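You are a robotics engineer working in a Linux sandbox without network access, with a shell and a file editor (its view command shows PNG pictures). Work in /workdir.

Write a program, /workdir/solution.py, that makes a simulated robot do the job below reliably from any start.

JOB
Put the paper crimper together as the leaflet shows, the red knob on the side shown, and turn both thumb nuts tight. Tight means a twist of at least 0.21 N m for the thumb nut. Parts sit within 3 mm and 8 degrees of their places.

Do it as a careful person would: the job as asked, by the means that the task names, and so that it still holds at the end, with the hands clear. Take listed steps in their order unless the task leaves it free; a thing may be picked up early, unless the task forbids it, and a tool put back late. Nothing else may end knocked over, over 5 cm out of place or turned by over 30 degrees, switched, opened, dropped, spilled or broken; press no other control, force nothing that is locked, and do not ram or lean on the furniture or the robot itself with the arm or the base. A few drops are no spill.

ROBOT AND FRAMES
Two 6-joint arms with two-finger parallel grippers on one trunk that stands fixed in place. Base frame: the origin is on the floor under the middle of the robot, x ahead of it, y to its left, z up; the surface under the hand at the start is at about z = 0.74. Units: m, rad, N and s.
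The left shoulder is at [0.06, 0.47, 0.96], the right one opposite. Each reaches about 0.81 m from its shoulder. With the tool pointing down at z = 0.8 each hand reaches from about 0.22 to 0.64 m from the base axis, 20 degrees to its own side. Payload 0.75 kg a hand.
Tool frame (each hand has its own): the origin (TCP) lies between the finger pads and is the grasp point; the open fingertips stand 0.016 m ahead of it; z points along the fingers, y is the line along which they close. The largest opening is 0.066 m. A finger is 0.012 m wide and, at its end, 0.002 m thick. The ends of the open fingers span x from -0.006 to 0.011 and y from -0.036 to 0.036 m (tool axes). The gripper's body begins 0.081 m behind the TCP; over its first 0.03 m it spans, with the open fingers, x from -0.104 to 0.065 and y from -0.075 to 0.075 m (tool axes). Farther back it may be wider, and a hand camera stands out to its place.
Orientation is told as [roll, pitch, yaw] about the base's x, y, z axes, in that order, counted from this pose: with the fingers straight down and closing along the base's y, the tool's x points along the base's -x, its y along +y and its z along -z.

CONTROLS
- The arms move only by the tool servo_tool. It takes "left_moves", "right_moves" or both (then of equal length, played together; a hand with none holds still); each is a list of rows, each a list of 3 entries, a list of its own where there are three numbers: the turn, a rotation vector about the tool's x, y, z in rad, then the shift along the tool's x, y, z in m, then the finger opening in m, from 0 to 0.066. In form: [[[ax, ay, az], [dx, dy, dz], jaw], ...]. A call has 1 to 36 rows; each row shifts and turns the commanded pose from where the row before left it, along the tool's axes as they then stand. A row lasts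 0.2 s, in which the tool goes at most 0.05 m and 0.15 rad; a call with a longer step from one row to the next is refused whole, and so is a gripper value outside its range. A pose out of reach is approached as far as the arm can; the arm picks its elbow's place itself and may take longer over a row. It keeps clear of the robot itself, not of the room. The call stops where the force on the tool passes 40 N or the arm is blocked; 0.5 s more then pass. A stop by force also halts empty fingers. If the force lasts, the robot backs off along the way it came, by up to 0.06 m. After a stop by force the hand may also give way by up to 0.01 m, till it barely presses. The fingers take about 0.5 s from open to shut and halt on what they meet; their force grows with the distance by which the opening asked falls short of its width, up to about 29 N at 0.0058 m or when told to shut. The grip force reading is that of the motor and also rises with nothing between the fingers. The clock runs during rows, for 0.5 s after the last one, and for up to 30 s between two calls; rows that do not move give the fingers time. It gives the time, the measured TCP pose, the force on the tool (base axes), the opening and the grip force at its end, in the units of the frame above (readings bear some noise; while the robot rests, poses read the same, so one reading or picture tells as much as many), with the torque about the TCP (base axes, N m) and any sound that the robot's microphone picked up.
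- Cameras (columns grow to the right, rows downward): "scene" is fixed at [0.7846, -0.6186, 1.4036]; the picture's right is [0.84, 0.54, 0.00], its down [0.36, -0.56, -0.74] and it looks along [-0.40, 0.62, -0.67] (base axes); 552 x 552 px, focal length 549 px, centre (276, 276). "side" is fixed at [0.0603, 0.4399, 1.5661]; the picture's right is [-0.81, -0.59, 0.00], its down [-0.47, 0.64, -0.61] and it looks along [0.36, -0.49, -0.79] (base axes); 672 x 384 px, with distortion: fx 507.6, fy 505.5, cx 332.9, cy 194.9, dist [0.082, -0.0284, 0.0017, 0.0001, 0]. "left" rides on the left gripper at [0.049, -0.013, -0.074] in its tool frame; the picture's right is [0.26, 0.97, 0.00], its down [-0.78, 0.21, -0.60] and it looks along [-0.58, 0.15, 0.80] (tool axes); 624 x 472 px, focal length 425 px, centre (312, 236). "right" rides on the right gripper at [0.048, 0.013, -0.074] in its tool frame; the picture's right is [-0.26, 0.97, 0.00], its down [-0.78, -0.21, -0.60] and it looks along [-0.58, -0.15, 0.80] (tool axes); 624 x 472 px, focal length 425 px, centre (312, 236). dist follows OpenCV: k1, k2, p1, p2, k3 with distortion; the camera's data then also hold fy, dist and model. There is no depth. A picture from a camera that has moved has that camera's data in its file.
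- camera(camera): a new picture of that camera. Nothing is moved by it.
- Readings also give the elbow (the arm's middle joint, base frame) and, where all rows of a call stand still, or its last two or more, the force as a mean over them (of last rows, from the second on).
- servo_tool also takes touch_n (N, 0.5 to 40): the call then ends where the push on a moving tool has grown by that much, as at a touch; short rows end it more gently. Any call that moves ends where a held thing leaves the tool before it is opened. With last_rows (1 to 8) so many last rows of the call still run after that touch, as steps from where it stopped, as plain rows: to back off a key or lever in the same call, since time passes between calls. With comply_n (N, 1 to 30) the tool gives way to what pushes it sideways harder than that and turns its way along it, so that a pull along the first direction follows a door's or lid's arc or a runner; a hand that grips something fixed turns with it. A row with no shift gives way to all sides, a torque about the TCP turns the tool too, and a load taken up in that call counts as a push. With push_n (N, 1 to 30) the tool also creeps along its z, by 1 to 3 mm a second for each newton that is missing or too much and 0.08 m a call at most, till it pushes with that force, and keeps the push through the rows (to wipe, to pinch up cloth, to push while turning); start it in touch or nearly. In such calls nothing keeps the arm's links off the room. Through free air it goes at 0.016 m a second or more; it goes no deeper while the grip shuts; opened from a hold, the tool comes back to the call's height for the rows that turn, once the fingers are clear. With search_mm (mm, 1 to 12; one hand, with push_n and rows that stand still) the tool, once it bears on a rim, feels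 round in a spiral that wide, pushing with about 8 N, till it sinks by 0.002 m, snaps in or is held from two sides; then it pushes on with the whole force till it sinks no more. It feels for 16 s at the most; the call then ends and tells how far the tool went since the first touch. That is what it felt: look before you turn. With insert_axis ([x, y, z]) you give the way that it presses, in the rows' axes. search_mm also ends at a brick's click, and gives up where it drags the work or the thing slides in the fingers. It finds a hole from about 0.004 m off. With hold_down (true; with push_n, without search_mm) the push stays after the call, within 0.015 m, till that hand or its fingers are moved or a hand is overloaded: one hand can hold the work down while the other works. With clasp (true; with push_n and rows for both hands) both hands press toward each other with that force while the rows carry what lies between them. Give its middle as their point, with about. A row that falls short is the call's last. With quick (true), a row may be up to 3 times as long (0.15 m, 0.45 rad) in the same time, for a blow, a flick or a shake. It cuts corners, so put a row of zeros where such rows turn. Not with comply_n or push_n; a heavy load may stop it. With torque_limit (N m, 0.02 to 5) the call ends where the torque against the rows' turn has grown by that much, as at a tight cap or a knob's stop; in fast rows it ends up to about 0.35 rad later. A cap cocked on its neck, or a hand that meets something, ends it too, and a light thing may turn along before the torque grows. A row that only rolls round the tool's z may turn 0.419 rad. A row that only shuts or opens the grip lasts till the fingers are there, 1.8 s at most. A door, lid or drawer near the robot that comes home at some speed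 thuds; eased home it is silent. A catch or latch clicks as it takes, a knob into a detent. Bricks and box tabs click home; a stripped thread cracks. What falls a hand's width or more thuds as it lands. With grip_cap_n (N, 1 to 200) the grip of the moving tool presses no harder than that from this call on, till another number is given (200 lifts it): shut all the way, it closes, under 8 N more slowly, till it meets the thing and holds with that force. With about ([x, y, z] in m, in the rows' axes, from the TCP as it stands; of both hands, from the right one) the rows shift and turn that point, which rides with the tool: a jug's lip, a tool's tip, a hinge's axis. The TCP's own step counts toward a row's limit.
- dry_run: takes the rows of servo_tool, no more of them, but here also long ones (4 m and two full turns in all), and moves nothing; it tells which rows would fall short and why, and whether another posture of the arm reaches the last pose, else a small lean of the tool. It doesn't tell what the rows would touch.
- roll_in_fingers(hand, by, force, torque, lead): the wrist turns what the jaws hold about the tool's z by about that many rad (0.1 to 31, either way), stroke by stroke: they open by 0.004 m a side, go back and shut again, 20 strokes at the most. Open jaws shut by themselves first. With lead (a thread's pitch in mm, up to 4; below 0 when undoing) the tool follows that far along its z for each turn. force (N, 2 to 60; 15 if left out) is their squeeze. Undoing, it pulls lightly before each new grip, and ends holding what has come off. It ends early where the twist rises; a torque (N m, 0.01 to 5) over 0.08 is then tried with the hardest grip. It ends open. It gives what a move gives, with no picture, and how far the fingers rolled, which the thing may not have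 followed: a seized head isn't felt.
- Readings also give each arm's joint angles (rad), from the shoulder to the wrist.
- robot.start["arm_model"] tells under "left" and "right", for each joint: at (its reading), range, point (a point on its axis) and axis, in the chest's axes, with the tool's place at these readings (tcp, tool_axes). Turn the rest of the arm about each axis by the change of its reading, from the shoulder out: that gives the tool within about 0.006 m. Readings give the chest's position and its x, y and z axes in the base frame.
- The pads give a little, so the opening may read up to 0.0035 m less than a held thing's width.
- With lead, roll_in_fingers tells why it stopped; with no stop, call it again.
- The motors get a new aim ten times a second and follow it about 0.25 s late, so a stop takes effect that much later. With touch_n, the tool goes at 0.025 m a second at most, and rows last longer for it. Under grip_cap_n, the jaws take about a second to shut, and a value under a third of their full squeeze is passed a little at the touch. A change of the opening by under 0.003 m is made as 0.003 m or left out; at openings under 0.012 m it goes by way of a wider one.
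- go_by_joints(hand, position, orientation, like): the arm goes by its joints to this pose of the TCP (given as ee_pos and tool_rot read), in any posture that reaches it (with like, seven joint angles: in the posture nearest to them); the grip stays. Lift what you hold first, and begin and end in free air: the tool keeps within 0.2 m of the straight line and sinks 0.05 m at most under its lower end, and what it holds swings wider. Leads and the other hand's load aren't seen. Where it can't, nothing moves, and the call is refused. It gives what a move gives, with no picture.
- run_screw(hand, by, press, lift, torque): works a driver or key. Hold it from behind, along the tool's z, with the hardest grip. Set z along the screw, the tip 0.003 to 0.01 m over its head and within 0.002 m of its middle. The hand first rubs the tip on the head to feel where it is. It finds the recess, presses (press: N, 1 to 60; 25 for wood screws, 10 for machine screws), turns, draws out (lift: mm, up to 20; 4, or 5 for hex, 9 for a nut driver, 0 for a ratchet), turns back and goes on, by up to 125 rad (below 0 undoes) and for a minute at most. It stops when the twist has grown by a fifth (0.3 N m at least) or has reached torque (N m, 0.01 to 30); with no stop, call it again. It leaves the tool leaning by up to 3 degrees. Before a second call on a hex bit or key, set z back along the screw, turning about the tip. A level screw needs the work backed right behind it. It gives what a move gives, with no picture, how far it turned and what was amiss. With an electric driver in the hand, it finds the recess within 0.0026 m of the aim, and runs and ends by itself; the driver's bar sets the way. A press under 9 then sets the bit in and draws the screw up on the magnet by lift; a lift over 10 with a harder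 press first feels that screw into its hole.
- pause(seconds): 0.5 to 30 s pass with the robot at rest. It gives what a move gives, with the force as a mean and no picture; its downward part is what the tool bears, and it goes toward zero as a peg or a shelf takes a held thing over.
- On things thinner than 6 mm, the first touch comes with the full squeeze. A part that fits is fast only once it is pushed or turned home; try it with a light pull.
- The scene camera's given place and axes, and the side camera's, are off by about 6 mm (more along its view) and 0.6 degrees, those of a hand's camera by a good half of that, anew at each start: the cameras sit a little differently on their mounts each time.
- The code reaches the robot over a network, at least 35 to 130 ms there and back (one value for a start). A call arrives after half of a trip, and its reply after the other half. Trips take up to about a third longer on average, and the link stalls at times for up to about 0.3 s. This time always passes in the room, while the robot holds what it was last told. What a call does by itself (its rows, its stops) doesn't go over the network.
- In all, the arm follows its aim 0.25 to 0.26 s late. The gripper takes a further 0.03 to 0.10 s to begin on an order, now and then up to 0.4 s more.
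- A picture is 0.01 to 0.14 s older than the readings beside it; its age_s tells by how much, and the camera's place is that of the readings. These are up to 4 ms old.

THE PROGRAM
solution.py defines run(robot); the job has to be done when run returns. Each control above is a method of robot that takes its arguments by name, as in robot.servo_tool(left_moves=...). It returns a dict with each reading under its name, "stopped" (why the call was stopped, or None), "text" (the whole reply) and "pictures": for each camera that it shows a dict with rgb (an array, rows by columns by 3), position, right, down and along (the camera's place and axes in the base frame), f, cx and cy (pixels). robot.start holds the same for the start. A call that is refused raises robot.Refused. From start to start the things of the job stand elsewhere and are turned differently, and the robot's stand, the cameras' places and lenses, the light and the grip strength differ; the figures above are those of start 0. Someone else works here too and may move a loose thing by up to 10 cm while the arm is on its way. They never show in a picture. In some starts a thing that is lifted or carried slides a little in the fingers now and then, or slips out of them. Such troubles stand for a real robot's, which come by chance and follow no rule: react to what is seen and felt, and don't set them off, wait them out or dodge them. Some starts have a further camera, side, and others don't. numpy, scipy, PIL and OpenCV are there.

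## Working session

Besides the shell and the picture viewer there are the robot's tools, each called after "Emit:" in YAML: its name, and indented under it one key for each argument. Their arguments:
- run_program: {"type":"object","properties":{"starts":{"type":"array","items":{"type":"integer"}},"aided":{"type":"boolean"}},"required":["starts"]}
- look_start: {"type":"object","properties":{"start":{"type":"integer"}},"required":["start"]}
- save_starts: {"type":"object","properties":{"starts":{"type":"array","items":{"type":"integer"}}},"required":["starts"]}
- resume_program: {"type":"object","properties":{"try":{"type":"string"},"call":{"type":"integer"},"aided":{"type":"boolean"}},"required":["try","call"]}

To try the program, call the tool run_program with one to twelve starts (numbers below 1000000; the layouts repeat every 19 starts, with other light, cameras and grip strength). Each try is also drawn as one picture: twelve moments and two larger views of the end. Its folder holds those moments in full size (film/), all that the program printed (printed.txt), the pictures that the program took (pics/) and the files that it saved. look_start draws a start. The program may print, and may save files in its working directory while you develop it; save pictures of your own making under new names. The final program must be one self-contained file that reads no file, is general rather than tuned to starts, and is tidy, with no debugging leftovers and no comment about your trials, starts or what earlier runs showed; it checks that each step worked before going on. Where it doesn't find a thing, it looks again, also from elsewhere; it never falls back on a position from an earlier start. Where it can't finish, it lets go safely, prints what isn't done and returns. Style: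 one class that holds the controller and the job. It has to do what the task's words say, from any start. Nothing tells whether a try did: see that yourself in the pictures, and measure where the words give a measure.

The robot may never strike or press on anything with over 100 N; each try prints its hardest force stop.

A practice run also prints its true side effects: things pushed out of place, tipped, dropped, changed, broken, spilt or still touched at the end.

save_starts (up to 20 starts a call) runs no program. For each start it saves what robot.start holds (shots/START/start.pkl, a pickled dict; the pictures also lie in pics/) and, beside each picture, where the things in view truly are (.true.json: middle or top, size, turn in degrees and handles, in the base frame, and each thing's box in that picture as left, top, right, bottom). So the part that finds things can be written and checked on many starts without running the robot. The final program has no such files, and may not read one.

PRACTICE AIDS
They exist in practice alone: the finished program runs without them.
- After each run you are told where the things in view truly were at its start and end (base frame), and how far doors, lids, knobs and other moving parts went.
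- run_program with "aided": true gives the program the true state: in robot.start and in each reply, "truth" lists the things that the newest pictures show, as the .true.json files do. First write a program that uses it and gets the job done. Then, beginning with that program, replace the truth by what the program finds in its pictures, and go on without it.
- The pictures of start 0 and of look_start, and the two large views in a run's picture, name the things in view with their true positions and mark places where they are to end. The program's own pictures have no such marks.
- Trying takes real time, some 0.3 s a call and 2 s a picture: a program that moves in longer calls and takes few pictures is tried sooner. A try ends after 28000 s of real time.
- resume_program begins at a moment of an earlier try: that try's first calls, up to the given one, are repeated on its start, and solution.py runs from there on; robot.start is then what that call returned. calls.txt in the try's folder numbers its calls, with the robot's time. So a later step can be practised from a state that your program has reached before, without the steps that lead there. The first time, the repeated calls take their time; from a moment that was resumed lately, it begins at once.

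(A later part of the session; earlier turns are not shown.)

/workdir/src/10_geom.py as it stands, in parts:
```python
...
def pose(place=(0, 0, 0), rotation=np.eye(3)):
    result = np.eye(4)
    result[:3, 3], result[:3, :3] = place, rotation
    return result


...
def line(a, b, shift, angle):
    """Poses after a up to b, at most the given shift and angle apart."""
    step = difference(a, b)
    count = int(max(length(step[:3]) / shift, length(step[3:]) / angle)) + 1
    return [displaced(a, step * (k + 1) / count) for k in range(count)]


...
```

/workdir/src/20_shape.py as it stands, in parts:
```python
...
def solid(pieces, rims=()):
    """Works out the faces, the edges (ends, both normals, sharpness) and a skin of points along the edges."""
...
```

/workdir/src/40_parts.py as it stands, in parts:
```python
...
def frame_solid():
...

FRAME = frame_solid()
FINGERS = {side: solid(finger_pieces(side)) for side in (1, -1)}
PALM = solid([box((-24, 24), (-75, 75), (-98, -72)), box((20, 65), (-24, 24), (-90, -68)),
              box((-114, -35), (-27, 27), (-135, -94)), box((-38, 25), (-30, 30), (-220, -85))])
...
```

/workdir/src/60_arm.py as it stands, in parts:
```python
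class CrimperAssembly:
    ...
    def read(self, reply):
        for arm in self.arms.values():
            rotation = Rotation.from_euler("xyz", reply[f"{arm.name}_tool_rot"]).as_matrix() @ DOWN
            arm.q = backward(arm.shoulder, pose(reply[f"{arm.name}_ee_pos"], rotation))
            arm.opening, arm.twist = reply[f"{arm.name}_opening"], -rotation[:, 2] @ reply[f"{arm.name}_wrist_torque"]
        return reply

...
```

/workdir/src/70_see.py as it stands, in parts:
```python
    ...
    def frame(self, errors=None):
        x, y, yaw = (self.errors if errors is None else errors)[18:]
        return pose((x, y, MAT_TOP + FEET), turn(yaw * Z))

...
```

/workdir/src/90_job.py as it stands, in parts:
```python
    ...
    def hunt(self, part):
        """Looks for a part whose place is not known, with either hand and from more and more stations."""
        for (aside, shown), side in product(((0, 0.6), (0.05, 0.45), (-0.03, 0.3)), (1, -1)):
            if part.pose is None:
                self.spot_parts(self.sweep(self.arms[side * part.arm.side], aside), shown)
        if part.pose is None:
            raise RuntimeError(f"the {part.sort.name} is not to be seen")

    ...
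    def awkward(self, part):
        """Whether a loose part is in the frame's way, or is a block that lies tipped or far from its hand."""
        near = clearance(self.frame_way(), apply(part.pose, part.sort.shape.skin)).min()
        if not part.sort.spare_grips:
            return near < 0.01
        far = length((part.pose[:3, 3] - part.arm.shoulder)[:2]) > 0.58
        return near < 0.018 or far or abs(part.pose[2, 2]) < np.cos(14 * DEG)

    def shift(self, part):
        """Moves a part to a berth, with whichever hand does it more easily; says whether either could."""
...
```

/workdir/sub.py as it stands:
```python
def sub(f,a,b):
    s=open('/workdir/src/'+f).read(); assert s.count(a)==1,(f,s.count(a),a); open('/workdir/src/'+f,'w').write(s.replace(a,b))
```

```bash
cd /workdir && cat src/80_plan.py src/85_hand.py
```

```text
    # Planning grips and ways

    def reaches(self, arm, tool):
        q = self.joints(arm, tool)
        return ((JOINT_RANGE[0] < q) & (q < JOINT_RANGE[1])).all()

    def room(self, solids, things):
        """The least gap between some solids and the things or the ground, which they may come nearer to."""
        return min(min([self.height(*one) + 3 * MM] + [gap(*one, *other) for other in things]) for one in solids)

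    def strain(self, arm, tools):
        """What speaks against each of some tool poses: leaning, stretching and turning away from the present."""
        lean = np.arccos(np.clip(-tools[:, 2, 2], -1, 1))
        stretch = np.linalg.norm(tools[:, :3, 3] - HAND_LENGTH * tools[:, :3, 2] - arm.shoulder, axis=1)
        cost = lean**2 + 30 * np.maximum(stretch - 0.555, 0) ** 2 - 0.004 * tools[:, :3, 0] @ self.tool(arm)[:3, 0]
        return np.where((stretch < REACH - 0.004) & (lean < 50 * DEG), cost, np.inf)

    def easiest(self, arm, tools, opening, things, wanted, hover, extra=0):
        """The cost and the index of the best tool pose that the arm reaches with room for the hand."""
        costs, best = self.strain(arm, tools) + extra, (np.inf, None)
        for index in np.argsort(costs)[:40]:
            if costs[index] >= best[0]:
                break
            if all(self.reaches(arm, tools[index] @ pose(-back * Z)) for back in (0, hover)):
                room = self.room(hand_solids(tools[index], opening), things)
                cost = costs[index] + 60 * max(wanted - room, 0)
                if room > wanted - 5 * MM and cost < best[0]:
                    best = cost, index
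        return best

    def endings(self, part, goals):
        """All the poses in which a part meets some goals, and the cost of being left tilted in each."""
        goals, twins = np.reshape(goals, (-1, 4, 4)), np.array(part.sort.twins)
        return (goals[:, None] @ twins).reshape(-1, 4, 4), np.repeat(2.5 * (1 - goals[:, 2, 2]), len(twins))

    def plan(self, arm, part, goals, choice):
        """The best of a choice of grips by which an arm can take a part and bring it to one of the goals."""
        twins, things, best = np.array(part.sort.twins), self.things(but=part), Record(cost=np.inf)
        starts, (ends, tilts) = part.pose @ twins, self.endings(part, goals)
        bounds = [self.strain(arm, starts @ grip.tool).min() + grip.cost
                  + (self.strain(arm, ends @ grip.tool) + tilts).min(initial=np.inf) for grip in choice]
        for bound, grip in sorted(zip(bounds, choice), key=lambda pair: pair[0]):
            if bound >= best.cost:
                break
            taking, start = self.easiest(arm, starts @ grip.tool, grip.width + 8 * MM, things, 5 * MM, self.HOVER)
            if start is None:
                continue
            leaving, end = self.easiest(arm, ends @ grip.tool, grip.width + 6 * MM, things, 3.5 * MM, 0.02, tilts)
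            if taking + leaving + grip.cost < best.cost:
                best = Record(cost=taking + leaving + grip.cost, arm=arm, grip=grip, start=starts[start], end=ends[end],
                              twin=twins[end % len(twins)], tool=starts[start] @ grip.tool)
        return best if best.cost < np.inf else None

    def frame_way(self):
        """The frame all along its way to the work spot."""
        return [(FRAME, where) for where in [self.frame()] + line(self.frame(), self.spot, 0.02, 0.1)]

    def berths(self, arm, part):
        """Poses in which an arm may leave a part on the mat, clear of everything and handy for the part's own arm."""
        shape = part.sort.shape
        places = np.mgrid[0.25:0.7:0.015, -0.42:0.42:0.015, MAT_TOP + 0.01:1].reshape(3, -1).T
        own, other = (np.linalg.norm((places - one.shoulder)[:, :2], axis=1) for one in (part.arm, arm))
        room = np.min([self.inside_mat(places) + 0.012, clearance(self.things(but=part), places),
                       clearance(self.frame_way(), places) - 0.012], axis=0) - shape.radius
        costs = np.maximum(other, 0.52) + 0.1 * own + 5 * np.maximum(0.025 - room, 0)
        costs[(room < 0.012) | (own > 0.56) | (own < 0.28)] = np.inf
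        if arm is part.arm:
            costs += 0.3 * np.linalg.norm(places - self.spot[:3, 3], axis=1)
        rotations = [turn(yaw * DEG * Z) @ turn(np.multiply(tilt, DEG))
                     for yaw in range(0, 360, 15) for tilt in part.sort.tilts]
        return [pose(np.r_[places[index, :2], MAT_TOP + 1.5 * MM - (shape.corners @ rotation[2]).min()], rotation)
                for index in np.argsort(costs)[:3] if costs[index] < np.inf for rotation in rotations]

    def within_reach(self, arm, tool):
        """A tool pose, drawn level toward the shoulder as far as the arm needs."""
        wrist = tool[:3, 3] - HAND_LENGTH * tool[:3, 2] - arm.shoulder
        excess = length(wrist[:2]) - np.sqrt((REACH - 0.006) ** 2 - wrist[2] ** 2)
        return pose(-max(excess, 0) * unit(wrist * [1, 1, 0])) @ tool

    def travel(self, arm, goal):
        """Takes the hand and what it holds to a pose, no higher than it must to pass over everything."""
        start, things = self.tool(arm), self.things()
        for level in np.arange(0.82, 0.96, 0.015):
            first, last = (self.within_reach(arm, lifted(tool, max(level - tool[2, 3], 0))) for tool in (start, goal))
            a, b = self.joints(arm, first), self.joints(arm, last)
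            across = np.linspace(a, b, int(max(np.abs(b - a).max() / 0.11, length((last - first)[:3, 3]) / 0.03)) + 2)
            if all(self.room(self.load(arm, self.tool(arm, q)), things) > 16 * MM for q in across):
                break
        up, down = ([self.joints(arm, tool) for tool in line(*ends, 0.02, 0.1)]
                    for ends in ((start, first), (last, goal)))
        return self.follow(arm, up + list(across[1:]) + down)

    def park(self, arm):
        if not arm.parked:
            self.travel(arm, pose(HOME * [1, arm.side, 1], DOWN))
            arm.jaw = OPEN
            self.jump(arm, pose(HOME * [1, arm.side, 1], DOWN))
            arm.parked = True

    def make_way(self, arm):
        self.park(self.arms[-arm.side])

    def load(self, arm, tool):
        """The solids of a hand at a pose and of what it holds."""
        held = [(arm.held.part.sort.shape, tool @ arm.held.pose)] if arm.held else []
        return hand_solids(tool, max(arm.opening, arm.jaw)) + held

    # Taking and leaving parts

    def set_jaw(self, arm, opening):
        arm.jaw = min(opening, OPEN)
        return self.drive(arm, [], rest=1)

    def relocate(self, part, view, widely):
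        """Finds a loose part again in a close view, near its last place or else anywhere in the view."""
        sort = part.sort
        self.orient(view, self.things(but=part))
        finds = [rated_fit(view, colour_votes(view, sort.colours), sort.shape, part.pose, 1.5 * sort.slack)]
        if widely or not finds[0].good:
            finds += self.search(view, sort, 0.35)
        finds = [found for found in finds if found.good and found.shown > 0.2]
        if finds:
            part.pose = max(finds, key=lambda found: found.merit - 3 * length((found.pose - part.pose)[:3, 3])).pose
        return bool(finds)

    def hover(self, arm, part, goals, choice):
        """Brings the open hand over a part, looking and planning anew until it is there; gives the plan, if any."""
        plan, seen = self.plan(arm, part, goals, choice), False
        for _ in range(6):
            if plan is None:
                break
            error = difference(self.tool(arm), plan.tool @ pose(-self.HOVER * Z))
            if seen and length(error[:3]) < 0.018 and length(error[3:]) < 15 * DEG:
                return plan
            self.make_way(arm)
            arm.jaw = OPEN
            self.travel(arm, plan.tool @ pose(-self.HOVER * Z))
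            view = self.look(arm)
            seen = self.relocate(part, view, widely=True)
            if not seen:
                part.pose = None
                break
            self.spot_cradles([view], 0.5)
            plan = self.plan(arm, part, goals, choice)
        return None

    def close_in(self, arm, part, plan):
        """Puts the fingers round a part, after a last look from just above it; says whether it was still there."""
        room = self.room(hand_solids(plan.tool, plan.grip.width + 16 * MM)[1:], self.things(but=part))
        arm.jaw = min(plan.grip.width + np.clip(16 * MM + 2 * (room - 4 * MM), 8 * MM, 16 * MM), OPEN)
        skin = apply(inv(plan.tool) @ plan.start, part.sort.shape.skin)
        self.glide(arm, plan.tool @ pose((skin[np.abs(skin[:, 0]) < 0.06, 2].min() - 22 * MM) * Z))
        part.pose = plan.start
        if not self.relocate(part, self.look(arm), widely=False) or length((part.pose - plan.start)[:3, 3]) > 6 * MM:
            return False
        goal = pose((part.pose - plan.start)[:3, 3]) @ plan.tool
        self.glide(arm, goal, speed=0.04)
        self.settle(arm, goal, 1.2 * MM, tries=3)
        return True

    def take(self, arm, part, goals, choice):
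        """Grips a part so that it can be brought to a goal, and lifts it; gives the plan if the hand then holds it."""
        plan = self.hover(arm, part, goals, choice)
        if plan is None or not self.close_in(arm, part, plan):
            return None
        self.set_jaw(arm, 0)
        gripped, lay = self.tool(arm), part.pose
        if -4.5 * MM < arm.opening - plan.grip.width < 2 * MM:
            arm.held, part.pose = Record(part=part, pose=inv(plan.grip.tool), width=arm.opening), None
            arm.held.pose[[0, 2], 3] = (inv(gripped) @ lay)[[0, 2], 3]
            self.glide(arm, self.within_reach(arm, lifted(gripped, 0.035)))
            if self.inspect(arm, self.look(arm), 2.5):
                return plan
            if self.holds(arm):
                self.glide(arm, lifted(gripped, 1.5 * MM))
        part.pose = lay
        self.let_go(arm, plan.grip.width + 10 * MM, self.HOVER)
        return None

    def holds(self, arm):
        return arm.held is not None and arm.opening > arm.held.width - 5 * MM

    def inspect(self, arm, view, slack):
        """Finds how the held part sits between the fingers, and says whether it is still there."""
        if not self.holds(arm):
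            return False
        held, sort = arm.held, arm.held.part.sort
        votes = colour_votes(self.orient(view, self.things()), sort.colours)
        for scale in (slack, 5):
            basis = adjoint(inv(held.pose)) @ (scale * spread((1, 0.3, 1), (1, 2, 0.8)))
            basis[3:][np.diag(sort.slack)[3:] == 0] = 0
            found = rated_fit(view, votes, sort.shape, view.tool @ held.pose, basis)
            if found.match > 0.45 and 1.5 * found.match + found.fill > 1.25:
                held.pose = inv(view.tool) @ found.pose
                return True
        return False

    def let_go(self, arm, opening, back):
        """Opens the fingers and draws them back along their length."""
        self.set_jaw(arm, opening)
        arm.held = None
        self.glide(arm, self.within_reach(arm, self.tool(arm) @ pose(-back * Z)), speed=0.08)

    def put_down(self, arm):
        """Sets what a hand holds, if it still does, down at a berth and looks how it lies."""
        held, part = arm.held, arm.held.part
        if self.holds(arm):
            ends, tilts = self.endings(part, self.berths(arm, part))
            _, end = self.easiest(arm, ends @ inv(held.pose), held.width + 7 * MM, self.things(), 3 * MM, 0.02, tilts)
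            if end is None:
                raise RuntimeError(f"there is no place to put the {part.sort.name} down")
            self.travel(arm, self.within_reach(arm, lifted(ends[end] @ inv(held.pose), 0.02)))
        if not self.holds(arm):
            arm.held = None
            return
        self.inspect(arm, self.look(arm), 1.5)
        self.glide(arm, ends[end] @ inv(held.pose), speed=0.03)
        self.settle(arm, ends[end] @ inv(held.pose), 1.5 * MM, tries=2)
        self.let_go(arm, held.width + 12 * MM, 0.05)
        part.pose = ends[end]
        self.set_jaw(arm, OPEN)
        if not self.relocate(part, self.look(arm), widely=True):
            part.pose = None

    # Lowering parts into the frame

    def over_seat(self, part, twin, height):
        """The tool pose that holds a part over its seat with its middle at a height in the frame."""
        return self.frame() @ lifted(part.seat, height - part.seat[2, 3]) @ twin @ inv(part.arm.held.pose)

    def held_height(self, arm):
        return (inv(self.frame()) @ self.tool(arm) @ arm.held.pose)[2, 3]

    def line_up(self, part, twin):
        """Sights a held part and the frame in one picture, then holds the part just over its way in."""
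        arm = part.arm
        self.travel(arm, pose(-part.sort.aside * X) @ self.over_seat(part, twin, part.entry + 12 * MM))
        view = self.look(arm)
        if not self.inspect(arm, view, 1.2) or not self.check_frame(view):
            return False
        lowest = self.over_seat(part, twin, part.seat[2, 3] + part.sort.drop)
        if not self.reaches(arm, lowest) or self.room(hand_solids(lowest, arm.opening), self.things()) < -2 * MM:
            return False
        self.glide(arm, self.over_seat(part, twin, part.entry + 4 * MM))
        self.settle(arm, self.over_seat(part, twin, part.entry + 3 * MM), 0.8 * MM, tries=2)
        return True

    def wiggle(self, arm, tool, along, across):
        """Leads the hand to and fro about a pose, along the rollers and across them."""
        phases = np.linspace(0, 2 * np.pi, 25)
        steps = np.c_[across * np.sin(2 * phases), along * np.sin(phases), 0 * phases] @ self.frame()[:3, :3].T
        return self.follow(arm, [self.joints(arm, pose(step) @ tool) for step in steps])

    def lower(self, part, twin):
        """Lowers a lined-up part to just over its seat, wiggling it where it catches; says whether it went in."""
        arm, last = part.arm, part.seat[2, 3] + part.sort.drop
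        through = max(last, part.entry - 11 * MM)
        for height in np.linspace(through, last, int((through - last) / (13 * MM) + 0.7) + 1):
            goal = self.over_seat(part, twin, height)
            self.glide(arm, goal, speed=0.025)
            for along, across in np.array([(3, 0), (5, 1), (7, 2.5)]) * MM:
                if self.held_height(arm) > height + 4.5 * MM:
                    self.wiggle(arm, goal, along, across)
            if self.held_height(arm) > height + 4.5 * MM or not self.holds(arm):
                return False
        if self.held_height(arm) > last + 1.5 * MM:
            self.nudge(arm, np.r_[(last - self.held_height(arm)) * Z, 0, 0, 0])
        return True

    def check_seat(self, part):
        """Looks, if need be from two places, whether a part that was let go is in its seat or sticks above it."""
        arm, shape = part.arm, part.sort.shape
        for step in ((0.02, 0, 0.015), (0, 0, 0)):
            part.pose = self.frame() @ part.seat
            view = self.look(arm)
            self.check_frame(view)
            votes = colour_votes(self.orient(view, self.things(but=part)), part.sort.colours)
            found = rated_fit(view, votes, shape, self.frame() @ part.seat, spread((1, 1, 2), 1.5))
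            if found.match > 0.5 and found.fill > 0.3 and length(found.twist[:3]) < 3 * MM:
                part.pose, part.seated = None, True
                pieces = [apply(part.seat, piece) for piece in shape.pieces] * (part.sort is not NUT)
                self.crimper = solid([piece / MM for piece in self.crimper.pieces + pieces])
                return True
            arm.jaw = OPEN
            self.glide(arm, self.within_reach(arm, pose(step) @ self.tool(arm)))
        rise = part.entry - part.seat[2, 3]
        found = rated_fit(view, votes, shape, lifted(part.pose, rise / 2), spread((2, 2, rise / MM / 3 + 2), 5))
        part.pose = found.pose if found.good else None
        return False

    def insert(self, part, twin):
        """Puts a held part into the frame, or else down again; says whether it is seated."""
        arm = part.arm
        for _ in range(3):
            if not self.line_up(part, twin):
                break
            if self.lower(part, twin):
                self.let_go(arm, arm.held.width + 7 * MM, max(0.04, 0.125 - part.seat[2, 3]))
                return self.check_seat(part)
            self.glide(arm, self.over_seat(part, twin, part.entry + 12 * MM), speed=0.04)
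            self.place_frame(self.frame(), 2 * MM, 0.02)
        self.put_down(arm)
        return False
```

```bash
cd /workdir && cat src/87_nut.py src/90_job.py; cat t.py; cat lib.py; cat rec.py; cat off.py
```

```text
    # Turning the nuts

    def orbit(self, arm, roll, **options):
        """Turns the wrist to a roll, about the axis of the nut between the fingers."""
        pivot, course = inv(NUT.grips[0].tool)[:3, 3], []
        for angle in np.linspace(arm.q[5], roll, int(abs(roll - arm.q[5]) / 0.135) + 2)[1:]:
            q = np.r_[arm.q[:5], angle]
            shift = apply(self.tool(arm), pivot) - apply(self.tool(arm, q), pivot)
            course.append(q + self.joint_step(arm, np.r_[shift, 0, 0, 0], shoulder=False))
        return self.follow(arm, course, **options)

    def round_nut(self, part):
        """The upright tool pose in which the fingers are round a nut, at the start of a stroke."""
        tool = pose((self.frame() @ part.seat)[:3, 3]) @ NUT.grips[0].tool
        for _ in range(3):
            tool = tool @ inv(NUT.grips[0].tool) @ turned((self.joints(part.arm, tool)[5] + self.STROKE) * Z)
            tool = tool @ NUT.grips[0].tool
        return tool

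    def sight_nut(self, part):
        """Finds a nut on its stud from close by, which tells how far down it is and how the frame has slid."""
        view, where = self.look(part.arm), self.frame() @ part.seat
        found = rated_fit(view, colour_votes(view, NUT.colours), NUT.shape, where, spread((3, 3, 1.5), (0, 0, 12)))
        if found.good:
            part.seat = lifted(part.seat, (found.pose - where)[2, 3])
            self.place_frame(pose((found.pose - where)[:3, 3]) @ self.frame(), 1 * MM, 0.02)
        return found.good

    def wrench(self, arm):
        """Inches a gripped nut on, also past a slip of the fingers, and says whether it then resists as a tight one."""
        self.relax(arm)
        twists = [0]
        while len(twists) < 30 and arm.aim[5] < JOINT_RANGE[1, 5]:
            self.drive(arm, [arm.aim + (0.01 if arm.twist > self.TIGHT else 0.03) * ROLL], rest=1)
            twists.append(arm.twist)
            if min(twists[-2:]) > self.TIGHT:
                return True
        return False

    def screw_down(self, part):
        """Turns a nut on its stud, stroke by stroke, and says whether it ends tight."""
        arm, tight = part.arm, False
        self.make_way(arm)
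        arm.jaw = 0.042
        self.travel(arm, self.within_reach(arm, lifted(self.round_nut(part), 0.03)))
        self.check_frame(self.look(arm))
        for _ in range(18):
            if not self.sight_nut(part):
                break
            if length(difference(self.tool(arm), self.round_nut(part))[:3]) > 6 * MM:
                self.glide(arm, self.round_nut(part), speed=0.04)
            self.settle(arm, self.round_nut(part), 1.2 * MM, tries=3)
            self.relax(arm)
            self.set_jaw(arm, 0)
            if abs(arm.opening - NUT.grips[0].width + 1.5 * MM) < 2.5 * MM:
                tight = not self.orbit(arm, self.STROKE, torque_limit=0.25) and self.wrench(arm)
            self.relax(arm)
            self.set_jaw(arm, 0.042)
            if tight:
                tight = self.sight_nut(part)
                break
            self.orbit(arm, -self.STROKE)
        self.let_go(arm, 0.042, 0.04)
        return tight

    # The job

    def sweep(self, arm, aside=0.0):
        """Takes pictures from all the stations of a hand, or from a little aside of them."""
        self.make_way(arm)
        self.park(arm)
        views = []
        for x, y, z, yaw, pitch in STATIONS:
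            rotation = turn((yaw * DEG + 5 * aside) * arm.side * Z) @ turn(pitch * DEG * Y) @ DOWN
            self.glide(arm, self.within_reach(arm, pose((x + aside, (y - aside) * arm.side, z), rotation)), speed=0.2)
            views.append(self.snap(arm))
        return views

    def survey(self):
        """Calibrates both hands and maps the mat, the frame, the parts and the cradles."""
        views = []
        for arm in self.arms.values():
            self.jump(arm, pose(HOME * [1, arm.side, 1], DOWN))
            arm.parked = True
        for arm in self.arms.values():
            own = self.sweep(arm)
            self.calibrate_camera(arm, own)
            if not self.find_frame(own) and not self.find_frame(self.sweep(arm, 0.05)):
                raise RuntimeError("the frame is not to be seen")
            views += own
        self.map_mat(views)
        self.spot_parts(views, 0.6)
        self.spot_cradles(views, 0.3)

    def hunt(self, part):
        """Looks for a part whose place is not known, with either hand and from more and more stations."""
        for (aside, shown), side in product(((0, 0.6), (0.05, 0.45), (-0.03, 0.3)), (1, -1)):
            if part.pose is None:
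                self.spot_parts(self.sweep(self.arms[side * part.arm.side], aside), shown)
        if part.pose is None:
            raise RuntimeError(f"the {part.sort.name} is not to be seen")

    def check_frame(self, view):
        """Sights the frame, allowing if need be that it has slid; notes and says whether it was found."""
        for shift, angle in ((0.3 * MM, 0.003), (8 * MM, 0.08)):
            self.place_frame(self.frame(), shift, angle)
            self.frame_lost = self.sight_frame(view) is None
            if not self.frame_lost:
                break
        return not self.frame_lost

    def hunt_frame(self):
        for aside, arm in product((0, 0.05), self.arms.values()):
            if self.frame_lost:
                self.place_frame(self.frame(), 0.05, 0.3)
                self.frame_lost = not self.find_frame(self.sweep(arm, aside))
        if self.frame_lost:
            raise RuntimeError("the frame is not to be seen")

    def work_spot(self):
        """The frame's nearest pose on the mat at which each hand stands upright over its own stud."""
        def cost(spot):
            overhang = -self.inside_mat(apply(spot, box(*FRAME.bounds.T))).min()
            return (8 * max(self.stretch(spot) - 0.56, 0) + 20 * max(overhang - 0.022, 0)
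                    + length((spot - self.frame())[:3, 3]))

        places = product(np.arange(0.3, 0.6, 0.005), np.arange(-0.1, 0.1, 0.005), [MAT_TOP + FEET])
        return min(map(pose, places), key=cost)

    def stretch(self, where):
        """How far the farther stud is from its hand's shoulder, with the frame at a pose."""
        return max(length((apply(where, part.seat[:3, 3]) - part.arm.shoulder)[:2]) for part in self.parts[-2:])

    def draw_frame(self, spot):
        """Draws the frame by one of its towers to a pose."""
        ends = np.array([self.frame(), spot])
        choice = sorted(product(self.arms.values(), STAND.grips),
                        key=lambda pair: self.strain(pair[0], ends @ pair[1].tool).sum())
        for arm, grip in choice:
            above = grip.tool @ pose(-0.08 * Z)
            if (all(self.reaches(arm, tool) for tool in (*ends @ grip.tool, *ends @ above))
                    and self.room(hand_solids(self.frame() @ grip.tool, OPEN), self.things()) > 5 * MM):
                break
        else:
            raise RuntimeError("no hand reaches the frame")
        self.make_way(arm)
        arm.jaw = OPEN
        self.travel(arm, self.frame() @ above)
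        if not self.check_frame(self.snap(arm)):
            return
        self.settle(arm, self.frame() @ above, 1.5 * MM, tries=2)
        self.glide(arm, self.frame() @ grip.tool)
        self.settle(arm, self.frame() @ grip.tool, 1.5 * MM, tries=3)
        self.set_jaw(arm, 0)
        beyond = np.zeros(6)
        for _ in range(4 if abs(arm.opening - grip.width) < 3 * MM else 0):
            hold = inv(self.frame()) @ self.tool(arm)
            self.glide(arm, displaced(spot @ hold, beyond), speed=0.04)
            beyond += difference(self.tool(arm), spot @ hold) * [1, 1, 0, 0, 0, 1]
            self.place_frame(self.tool(arm) @ inv(hold), 4 * MM, 0.08)
            self.sight_frame(self.snap(arm))
            error = difference(self.frame(), spot)
            if length(error[:2]) < 5 * MM and abs(error[5]) < 5 * DEG or length(beyond[:2]) > 0.025:
                break
        self.relax(arm)
        self.let_go(arm, OPEN, 0.08)
        self.place_frame(self.frame(), 2 * MM, 0.02)
        self.check_frame(self.snap(arm))

    def awkward(self, part):
        """Whether a loose part is in the frame's way, or is a block that lies tipped or far from its hand."""
        near = clearance(self.frame_way(), apply(part.pose, part.sort.shape.skin)).min()
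        if not part.sort.spare_grips:
            return near < 0.01
        far = length((part.pose[:3, 3] - part.arm.shoulder)[:2]) > 0.58
        return near < 0.018 or far or abs(part.pose[2, 2]) < np.cos(14 * DEG)

    def shift(self, part):
        """Moves a part to a berth, with whichever hand does it more easily; says whether either could."""
        choice = part.sort.grips + part.sort.spare_grips
        plans = [self.plan(arm, part, self.berths(arm, part), choice) for arm in self.arms.values()]
        plan = min(filter(None, plans), key=lambda plan: plan.cost + 0.1 * (plan.arm is not part.arm), default=None)
        if plan and self.take(plan.arm, part, self.berths(plan.arm, part), choice):
            self.put_down(plan.arm)
        return plan is not None

    def frame_is_handy(self):
        yaw = difference(self.frame(), self.spot)[5]
        return not self.frame_lost and self.stretch(self.frame()) < self.stretch(self.spot) + 0.014 and abs(yaw) < 0.2

    def bring_frame(self):
        """Unless the frame stands within easy reach, clears its way and draws it to the work spot."""
        for _ in range(4):
            self.hunt_frame()
            if self.frame_is_handy():
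                return
            waiting = [part for part in self.parts if not part.seated]
            for _ in range(3):
                for part in sorted(waiting, key=lambda part: np.inf if part.pose is None else part.pose[0, 3]):
                    self.hunt(part)
                    if self.awkward(part):
                        self.shift(part)
            self.draw_frame(self.spot)
        if not self.frame_is_handy():
            raise RuntimeError("the frame does not come within reach")

    def install(self, part):
        """Brings a part to its seat, starting anew wherever a step fails."""
        for attempt in range(8):
            self.bring_frame()
            self.hunt(part)
            goals = [lifted(self.frame() @ part.seat, part.sort.drop)]
            plan = self.plan(part.arm, part, goals, part.sort.grips)
            if plan is None or (attempt < 3 and part.sort.spare_grips and plan.cost > 0.3):
                if self.shift(part):
                    continue
            plan = self.take(part.arm, part, goals, part.sort.grips)
            if plan and self.insert(part, plan.twin):
                return
        raise RuntimeError(f"the {part.sort.name} does not go into its place")

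    def tighten(self, part, top):
        """Screws a nut down until it is tight, well below the top of its thread."""
        for _ in range(3):
            self.bring_frame()
            part.tight = self.screw_down(part) and part.seat[2, 3] < top - THREAD / 2
            if part.tight:
                return
        raise RuntimeError("a thumb nut does not screw down tight")

    def assemble(self):
        self.survey()
        home, self.spot = self.frame(), self.work_spot()
        nuts, top = self.parts[-2:], self.parts[-1].seat[2, 3]
        for part in self.parts:
            self.install(part)
            if part.sort is NUT:
                self.tighten(part, top)
        self.tighten(nuts[0], top)
        self.draw_frame(home)

    def withdraw(self):
        """Puts down whatever a hand still holds and takes both hands clear."""
        for arm in self.arms.values():
            if arm.held:
                self.put_down(arm)
            if not arm.parked and arm.jaw == 0:
                self.let_go(arm, OPEN, 0.05)
            self.park(arm)

    def run(self):
        for step in (self.assemble, self.withdraw):
            try:
                step()
            except (RuntimeError, self.robot.Refused) as trouble:
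                print(f"Stopped: {trouble}")
        undone = [f"{part.sort.name} not in place" for part in self.parts if not part.seated]
        undone += [f"{part.arm.name} thumb nut not tight" for part in self.parts[-2:] if not part.tight]
        print("Not done: " + ", ".join(undone) if undone else "The crimper is put together and both nuts are tight.")


def run(robot):
    CrimperAssembly(robot).run()
from off import *
for n in (1,4,5,7,8,9,10,12,13,17,18):
    d='runs/013_start%d'%n; c,V=replay(d); old=pickle.load(open(d+'/state.pkl','rb'))
    c.errors=old['errors']; c.mat=old['mat']; c.cradles=old['cradles']
    for p,o in zip(c.parts,old['parts']): p.pose=o.pose
    c.spot=c.work_spot(); t0=time.time(); txt=''
    for rnd in range(3):
      for p in sorted(c.parts,key=lambda p:p.pose[0,3]):
        if c.awkward(p):
            ch=p.sort.grips+p.sort.spare_grips
            pl=min(filter(None,[c.plan(a,p,c.berths(a,p),ch) for a in c.arms.values()]),key=lambda pl:pl.cost+.1*(pl.arm is not p.arm),default=None)
            txt+='\n   %s.%s %s t%.0f '%(p.sort.name[:5],p.arm.name[0],f1(p.pose[:2,3]*1000,0),np.degrees(np.arccos(abs(p.pose[2,2]))))
            if not pl: txt+='NO PLAN'; continue
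            txt+='%s c%.2f lean %.0f>%.0f w%.1f to %s t%.0f'%(pl.arm.name[0],pl.cost,np.degrees(np.arccos(-pl.tool[2,2])),np.degrees(np.arccos(-(pl.end@pl.grip.tool)[2,2])),pl.grip.width*1000,f1(pl.end[:2,3]*1000,0),np.degrees(np.arccos(abs(pl.end[2,2]))))
            y=pl.end[:3,1]; p.pose=pose(np.r_[pl.end[:2,3],.758],turn((np.arctan2(y[1],y[0])-np.pi/2)*Z))
    print(n,f1(c.errors[18:20]*1000,0),'->',f1(c.spot[:2,3]*1000,0),'%.3f'%c.stretch(c.spot),'%.0fs'%(time.time()-t0),txt)
    c.place_frame(c.spot,0,0); txt=''
    for p in c.parts:
        pl=c.plan(p.arm,p,[lifted(c.frame()@p.seat,p.sort.drop)],p.sort.grips); txt+=' %.2f'%pl.cost if pl else ' NONE'
        p.pose=None; p.seated=True
    print('   ',txt)
"""dev: load src/*.py into this namespace"""
import glob as _g, pickle, time, sys
exec(compile(''.join(open(_f).read() for _f in sorted(_g.glob('/workdir/src/*.py'))),'/workdir/built.py','exec'))
def draw(view,shape,where,im=None,s=1,col=(0,0,255),spacing=2.5):
    if im is None: im=cv2.resize(view.rgb[:,:,::-1],None,fx=s,fy=s,interpolation=cv2.INTER_CUBIC)
    p,a=visible_outline(view,shape,where,spacing)
    for u in project(view,apply(inv(view.camera)@where,p)):
        cv2.circle(im,tuple(np.round(((u+.5)*s-.5)*16).astype(int).tolist()),8,col,-1,cv2.LINE_AA,4)
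    return im
def f1(a,k=1): return '['+' '.join(('%.'+str(k)+'f')%x for x in np.ravel(a))+']'
def fd(d): return f1(d[:3]*1000)+f1(np.degrees(d[3:]),1)
def fp(T): return fd(np.r_[T[:3,3],turn_vector(T[:3,:3])])
"""dev: recording proxy"""
import pickle,cv2,numpy as np
def pack(r):
    r=dict(r)
    if r.get('pictures'): r['pictures']={k:dict(p,rgb=cv2.imencode('.png',np.ascontiguousarray(p['rgb']),[cv2.IMWRITE_PNG_COMPRESSION,1])[1]) for k,p in r['pictures'].items()}
    return r
def unpack(r):
    r=dict(r)
    if r.get('pictures'): r['pictures']={k:dict(p,rgb=cv2.imdecode(p['rgb'],1)) for k,p in r['pictures'].items()}
    return r
class Rec:
    def __init__(s,robot):
        s._r=robot;s.start=robot.start;s.Refused=robot.Refused;s._f=open('rec.pkl','wb');s.n=0;s.tag='';s.last=robot.start;s._put('start',{},robot.start)
    def _put(s,name,kw,r): pickle.dump((name,kw,pack(r),s.tag),s._f);s._f.flush()
    def __getattr__(s,name):
        f=getattr(s._r,name)
        def call(**kw):
            r=f(**kw);s.n+=1;s._put(name,kw,r)
            if 'time_s' in r: s.last=r
            return r
        return call
def load(path):
    out=[]
    with open(path,'rb') as f:
        while True:
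            try: out.append(pickle.load(f))
            except Exception: return out
"""dev: offline replay helpers"""
from lib import *
from rec import *
import glob
class Fake:
    def __init__(s,start): s.start=start
def replay(d):
    R=load(d+'/rec.pkl'); st=unpack(R[0][2]); c=CrimperAssembly(Fake(st)); V=[]; truth={}
    for name,kw,r,tag in R[1:]:
        if name=='camera':
            r=unpack(r); c.robot.camera=lambda camera: r
            a=c.arms[1 if kw['camera']=='left' else -1]; v=c.snap(a); v.tag=tag; v.truth=r.get('truth',[]); V.append(v)
        elif 'left_ee_pos' in r: c.read(r)
    return c,V
def truths(V):
    T=[]
    for v in V:
        for t in v.truth:
            if not any(o['name']==t['name'] and length(np.subtract(o['centre'],t['centre']))<.004 for o in T): T.append(t)
    return T
KEY={'knob roller':'knob','plain roller':'plain','bridge':'bridge','feed plate':'feed','thumb nut':'nut','brass block':'brass','nylon block':'nylon'}
SORTS={s.name:s for s in (KNOB_ROLLER,PLAIN_ROLLER,BRIDGE,FEED_PLATE,NUT,BRASS,NYLON)}
def restored(path):
    class U(pickle.Unpickler):
        def persistent_load(_,k): return SORTS[k]
    c=CrimperAssembly.__new__(CrimperAssembly); c.__dict__.update(U(open(path,'rb')).load()); return c
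def view_at(c,d,n,n0=0):
    """the view of camera call n of a run, with the arm readings of that moment"""
    R=load(d+'/rec.pkl')
    for name,kw,r,tag in R[:n-n0+1]:
        if 'left_ee_pos' in r: c.read(r)
    assert name=='camera',name
    r=unpack(r); c.robot=Record(camera=lambda camera:r)
    return c.look(c.arms[1 if kw['camera']=='left' else -1])
```

View /workdir/start0/pics/000_scene.png

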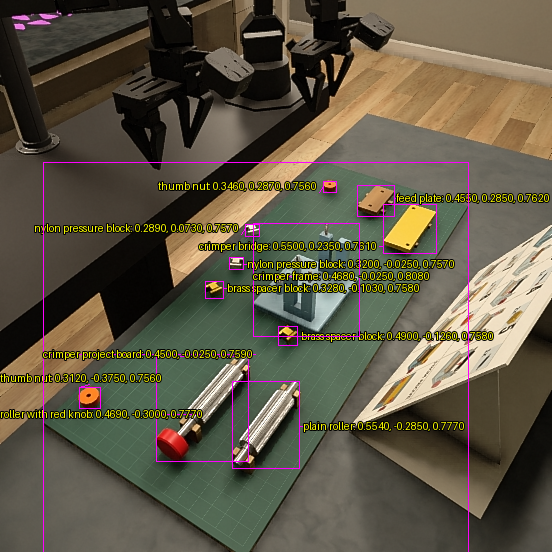

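```bash
cd /workdir && cat > build <<'EOF'
#!/bin/bash
# build: src/*.py -> final.py (and solution.py with argument "go")
cd /workdir; cat src/*.py > final.py
python - <<'P'
import ast
s=open('/workdir/final.py').read(); ast.parse(s)
for i,l in enumerate(s.split('\n')):
    if len(l)>120: print('long',i+1,len(l))
print(len(s.split('\n')),'lines')
P
[ "$1" = go ] && cp final.py solution.py
[ "$1" = dev ] && cp full.py solution.py
true
EOF
chmod +x build; ./build dev; cat solution.py; cat sub.py; for f in src/*.py; do tail -c1 $f | xxd | head -1; done | sort | uniq -c; ls runs | tail -5; du -sh runs; df -h . | tail -1
```

```text
1476 lines
import sys; sys.path.insert(0,'/workdir')
from devrun import *
def run(robot):
    start(robot).run()
def sub(f,a,b):
    s=open('/workdir/src/'+f).read(); assert s.count(a)==1,(f,s.count(a),a); open('/workdir/src/'+f,'w').write(s.replace(a,b))
028_start6
029_start6
030_start6
031_start6
032_start6
1.1G	runs
/dev/vda        252G  3.1G   79G   4% /bash: xxd: command not found
bash: xxd: command not found
bash: xxd: command not found
bash: xxd: command not found
bash: xxd: command not found
bash: xxd: command not found
bash: xxd: command not found
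bash: xxd: command not found
bash: xxd: command not found
bash: xxd: command not found
bash: xxd: command not found
bash: xxd: command not found
bash: xxd: command not found
bash: xxd: command not found
```

```bash
cd /workdir && cat > e.py <<'EOF'
from sub import sub
sub('80_plan.py','''        """The frame all along its way to the work spot."""
        return [(FRAME, where) for where in [self.frame()] + line(self.frame(), self.spot, 0.02, 0.1)]
''','''        """The frame all along its way to the work spot, and the room that a hand needs beside the crimper there."""
        return [(FRAME, where) for where in [self.frame()] + line(self.frame(), self.spot, 0.02, 0.1)] + [(YARD, self.spot)]
'''.replace('''return [(FRAME, where) for where in [self.frame()] + line(self.frame(), self.spot, 0.02, 0.1)] + [(YARD, self.spot)]''','''way = [self.frame()] + line(self.frame(), self.spot, 0.02, 0.1)
        return [(FRAME, where) for where in way] + [(YARD, self.spot)]'''))
sub('40_parts.py','''FRAME = frame_solid()
''','''FRAME = frame_solid()
YARD = solid([box((-50, 50), (-125, 95), (0, 60))])
''')
sub('90_job.py','''    def bring_frame(self):''','''    def clear_way(self):
        """Moves the awkward parts to berths, the nearest first."""
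        waiting = [part for part in self.parts if not part.seated]
        for _ in range(3):
            for part in sorted(waiting, key=lambda part: np.inf if part.pose is None else part.pose[0, 3]):
                self.hunt(part)
                if self.awkward(part):
                    self.shift(part)

    def bring_frame(self):''')
sub('90_job.py','''            waiting = [part for part in self.parts if not part.seated]
            for _ in range(3):
                for part in sorted(waiting, key=lambda part: np.inf if part.pose is None else part.pose[0, 3]):
                    self.hunt(part)
                    if self.awkward(part):
                        self.shift(part)
            self.draw_frame''','''            self.clear_way()
            self.draw_frame''')
sub('90_job.py','''        nuts, top = self.parts[-2:], self.parts[-1].seat[2, 3]
''','''        nuts, top = self.parts[-2:], self.parts[-1].seat[2, 3]
        self.clear_way()
''')
EOF
./py e.py; time ./py t.py
```

```text
1 [592 -20] -> [445 -15] 0.565 1s 
   brass.l [395 -60] t2 l c0.10 lean 12>10 w21.8 to [430 135] t0
   nylon.r [408 -104] t2 r c-0.01 lean 2>0 w21.8 to [430 -195] t0
   brass.r [564 -127] t1 r c0.07 lean 11>10 w21.8 to [490 -210] t0
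     0.02 0.05 0.02 -0.00 0.16 0.06 0.04 0.60 0.01 0.01
4 [491 73] -> [420 0] 0.558 1s 
   brass.r [272 -132] t18 r c0.05 lean 9>10 w21.8 to [325 -165] t0
   nylon.r [273 75] t33 r c0.19 lean 20>15 w20.9 to [385 -195] t0
   brass.l [337 -11] t1 l c-0.01 lean 1>0 w21.8 to [325 165] t0
   knob .r [474 -187] t1 NO PLAN
   knob .r [474 -187] t1 NO PLAN
   knob .r [474 -187] t1 NO PLAN
     0.00 0.06 -0.00 -0.00 0.04 0.04 0.04 0.04 -0.01 0.00
5 [529 34] -> [435 -15] 0.558 1s 
   brass.r [314 -249] t88 r c0.85 lean 33>35 w20.9 to [460 -195] t20
   nylon.r [379 -79] t1 r c-0.01 lean 1>0 w20.9 to [355 -195] t0
   brass.l [475 -69] t2 r c0.27 lean 12>18 w20.9 to [355 120] t15
     0.02 0.05 0.01 -0.01 0.05 0.05 0.04 0.10 -0.00 0.00
7 [530 76] -> [435 -15] 0.558 1s 
   nylon.l [306 27] t90 l c0.94 lean 40>35 w21.8 to [355 135] t15
   nylon.r [329 -36] t1 r c-0.01 lean 1>0 w21.8 to [370 -195] t0
   brass.r [453 -162] t2 r c-0.01 lean 2>0 w20.9 to [415 -195] t0
     0.02 0.05 0.01 -0.01 0.07 0.05 0.04 0.10 -0.00 0.00
8 [533 27] -> [435 -15] 0.558 1s 
   nylon.l [319 318] t42 l c0.22 lean 12>10 w20.9 to [430 165] t20
   brass.r [349 -36] t1 r c-0.01 lean 1>0 w20.9 to [385 -195] t0
   nylon.r [395 280] t1 NO PLAN
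   nylon.r [395 280] t1 NO PLAN
   nylon.r [395 280] t1 NO PLAN
     0.02 0.04 0.01 -0.01 0.05 0.05 NONE 0.10 -0.00 0.00
9 [484 -19] -> [435 -15] 0.558 1s 
   brass.r [263 -240] t90 r c0.93 lean 35>40 w21.8 to [325 -135] t15
   nylon.l [266 34] t20 l c0.05 lean 10>10 w21.8 to [325 105] t0
   nylon.r [351 -84] t1 r c-0.01 lean 1>0 w20.9 to [385 -195] t0
   brass.l [478 -154] t1 r c-0.00 lean 1>0 w21.8 to [310 -30] t0
     0.02 0.37 0.01 -0.00 0.03 0.06 0.04 0.09 0.00 0.00
10 [587 -20] -> [440 -15] 0.561 1s 
   brass.l [414 -140] t1 r c0.59 lean 20>35 w21.8 to [415 135] t15
   nylon.l [431 -23] t0 l c0.09 lean 10>10 w20.9 to [445 180] t0
   nylon.r [439 -96] t0 r c-0.01 lean 0>0 w21.8 to [445 -195] t0
     0.02 0.07 0.01 -0.00 0.10 0.06 0.04 0.39 0.00 0.00
12 [491 80] -> [415 5] 0.559 1s 
   brass.r [318 -55] t1 r c-0.01 lean 1>0 w20.9 to [385 -180] t0
   brass.l [357 50] t1 l c-0.01 lean 1>0 w21.8 to [370 195] t0
   nylon.r [374 136] t1 l c0.08 lean 9>10 w21.8 to [310 -105] t0
     -0.00 0.04 -0.00 -0.01 0.05 0.04 0.04 0.03 -0.01 0.00
13 [531 27] -> [435 -15] 0.558 2s 
   brass.l [313 4] t21 l c0.12 lean 1>20 w20.9 to [370 135] t0
   brass.r [386 -135] t1 r c-0.01 lean 1>0 w20.9 to [400 -195] t0
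   nylon.l [407 61] t2 l c-0.01 lean 2>0 w20.9 to [430 165] t0
   nylon.r [455 -85] t1 r c0.01 lean 6>5 w20.9 to [370 -255] t0
     0.02 0.04 0.00 -0.01 0.05 0.05 0.04 0.10 -0.00 0.00
17 [535 77] -> [435 -15] 0.558 1s 
   nylon.r [310 56] t89 r c0.91 lean 36>35 w20.9 to [400 -195] t20
   brass.r [314 -53] t55 r c0.34 lean 16>20 w20.9 to [460 -210] t20
   brass.l [425 30] t2 l c-0.00 lean 2>0 w20.9 to [385 165] t0
     0.02 0.05 0.00 -0.01 0.08 0.05 0.04 0.10 -0.00 0.00
18 [477 76] -> [410 10] 0.559 1s 
   brass.l [259 129] t21 l c0.06 lean 12>10 w20.9 to [310 165] t0
   nylon.r [298 248] t1 l c0.07 lean 9>10 w21.8 to [295 -105] t0
   brass.r [475 -106] t1 r c-0.00 lean 1>0 w21.8 to [415 -285] t0
     -0.00 0.04 -0.01 -0.00 0.04 0.04 0.04 0.02 -0.01 0.00
real	0m22.628s
user	0m22.450s
sys	0m0.164s
```

Emit:
run_program:
  starts: [6,3]

```text
start 6: the program ran to its end; ended at 979 s after 616 calls; force stops 0; side effects: none; picture: runs/033_start6/film.png
truly, at the start (base frame, m): roller with red knob middle [0.519, -0.3, 0.777], turned -90.0 degrees; plain roller middle [0.604, -0.285, 0.777], turned -90.0 degrees; brass spacer block middle [0.332, -0.039, 0.758], turned -100.0 degrees; nylon pressure block middle [0.334, -0.118, 0.757], turned 180.0 degrees; brass spacer block middle [0.363, -0.282, 0.758], turned -43.0 degrees; nylon pressure block middle [0.349, 0.13, 0.757], turned -60.0 degrees; crimper bridge middle [0.6, 0.235, 0.761], turned -90.0 degrees; feed plate middle [0.505, 0.285, 0.762], turned -90.0 degrees; thumb nut middle [0.353, 0.347, 0.756], turned -125.0 degrees; thumb nut middle [0.385, -0.382, 0.756], turned -8.0 degrees; crimper frame middle [0.518, -0.025, 0.808], turned -90.0 degrees; crimper project board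 middle [0.5, -0.025, 0.759], turned -90.0 degrees
truly, at the end (base frame, m): roller with red knob middle [0.438, -0.035, 0.791], turned -92.0 degrees; plain roller middle [0.438, -0.02, 0.823], turned -92.0 degrees; brass spacer block middle [0.44, 0.038, 0.806], turned -92.0 degrees; nylon pressure block middle [0.334, -0.118, 0.757], turned 180.0 degrees; brass spacer block middle [0.437, -0.078, 0.808], turned -92.0 degrees; nylon pressure block middle [0.349, 0.13, 0.757], turned -60.0 degrees; crimper bridge middle [0.6, 0.235, 0.761], turned -90.0 degrees; feed plate middle [0.384, -0.018, 0.797], turned -91.0 degrees; thumb nut middle [0.353, 0.347, 0.756], turned -125.0 degrees; thumb nut middle [0.385, -0.382, 0.756], turned -8.0 degrees
Stopped: the plain roller does not go into its place
Not done: plain roller not in place, nylon block not in place, nylon block not in place, bridge not in place, thumb nut not in place, thumb nut not in place, left thumb nut not tight, right thumb nut not tight

start 3: the program ran to its end; ended at 194 s after 110 calls; force stops 0; side effects: none; picture: runs/033_start3/film.png
truly, at the start (base frame, m): roller with red knob middle [0.469, -0.2, 0.777], turned -90.0 degrees; plain roller middle [0.554, -0.185, 0.777], turned -90.0 degrees; brass spacer block middle [0.291, 0.18, 0.758], turned -27.0 degrees; nylon pressure block middle [0.321, 0.231, 0.757], turned -64.0 degrees; brass spacer block middle [0.305, -0.019, 0.758], turned 119.0 degrees; nylon pressure block middle [0.287, 0.092, 0.757], turned -24.0 degrees; crimper bridge middle [0.55, 0.335, 0.761], turned -90.0 degrees; feed plate middle [0.455, 0.385, 0.762], turned -90.0 degrees; thumb nut middle [0.343, 0.441, 0.756], turned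 -95.0 degrees; thumb nut middle [0.324, -0.31, 0.756], turned -17.0 degrees; crimper frame middle [0.467, 0.075, 0.808], turned -90.0 degrees; crimper project board middle [0.45, 0.075, 0.759], turned -90.0 degrees
truly, at the end (base frame, m): roller with red knob middle [0.469, -0.2, 0.777], turned -90.0 degrees; plain roller middle [0.554, -0.185, 0.777], turned -90.0 degrees; brass spacer block middle [0.291, 0.18, 0.758], turned -27.0 degrees; nylon pressure block middle [0.321, 0.231, 0.757], turned -64.0 degrees; brass spacer block middle [0.372, -0.179, 0.758], turned 120.0 degrees; nylon pressure block middle [0.313, -0.118, 0.757], turned -30.0 degrees; crimper bridge middle [0.55, 0.335, 0.761], turned -90.0 degrees; feed plate middle [0.365, 0.006, 0.797], turned -90.0 degrees; thumb nut middle [0.343, 0.441, 0.756], turned -95.0 degrees; thumb nut middle [0.324, -0.31, 0.756], turned -17.0 degrees
Stopped: the feed plate does not go into its place
Not done: feed plate not in place, knob roller not in place, brass block not in place, brass block not in place, plain roller not in place, nylon block not in place, nylon block not in place, bridge not in place, thumb nut not in place, thumb nut not in place, left thumb nut not tight, right thumb nut not tight
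```

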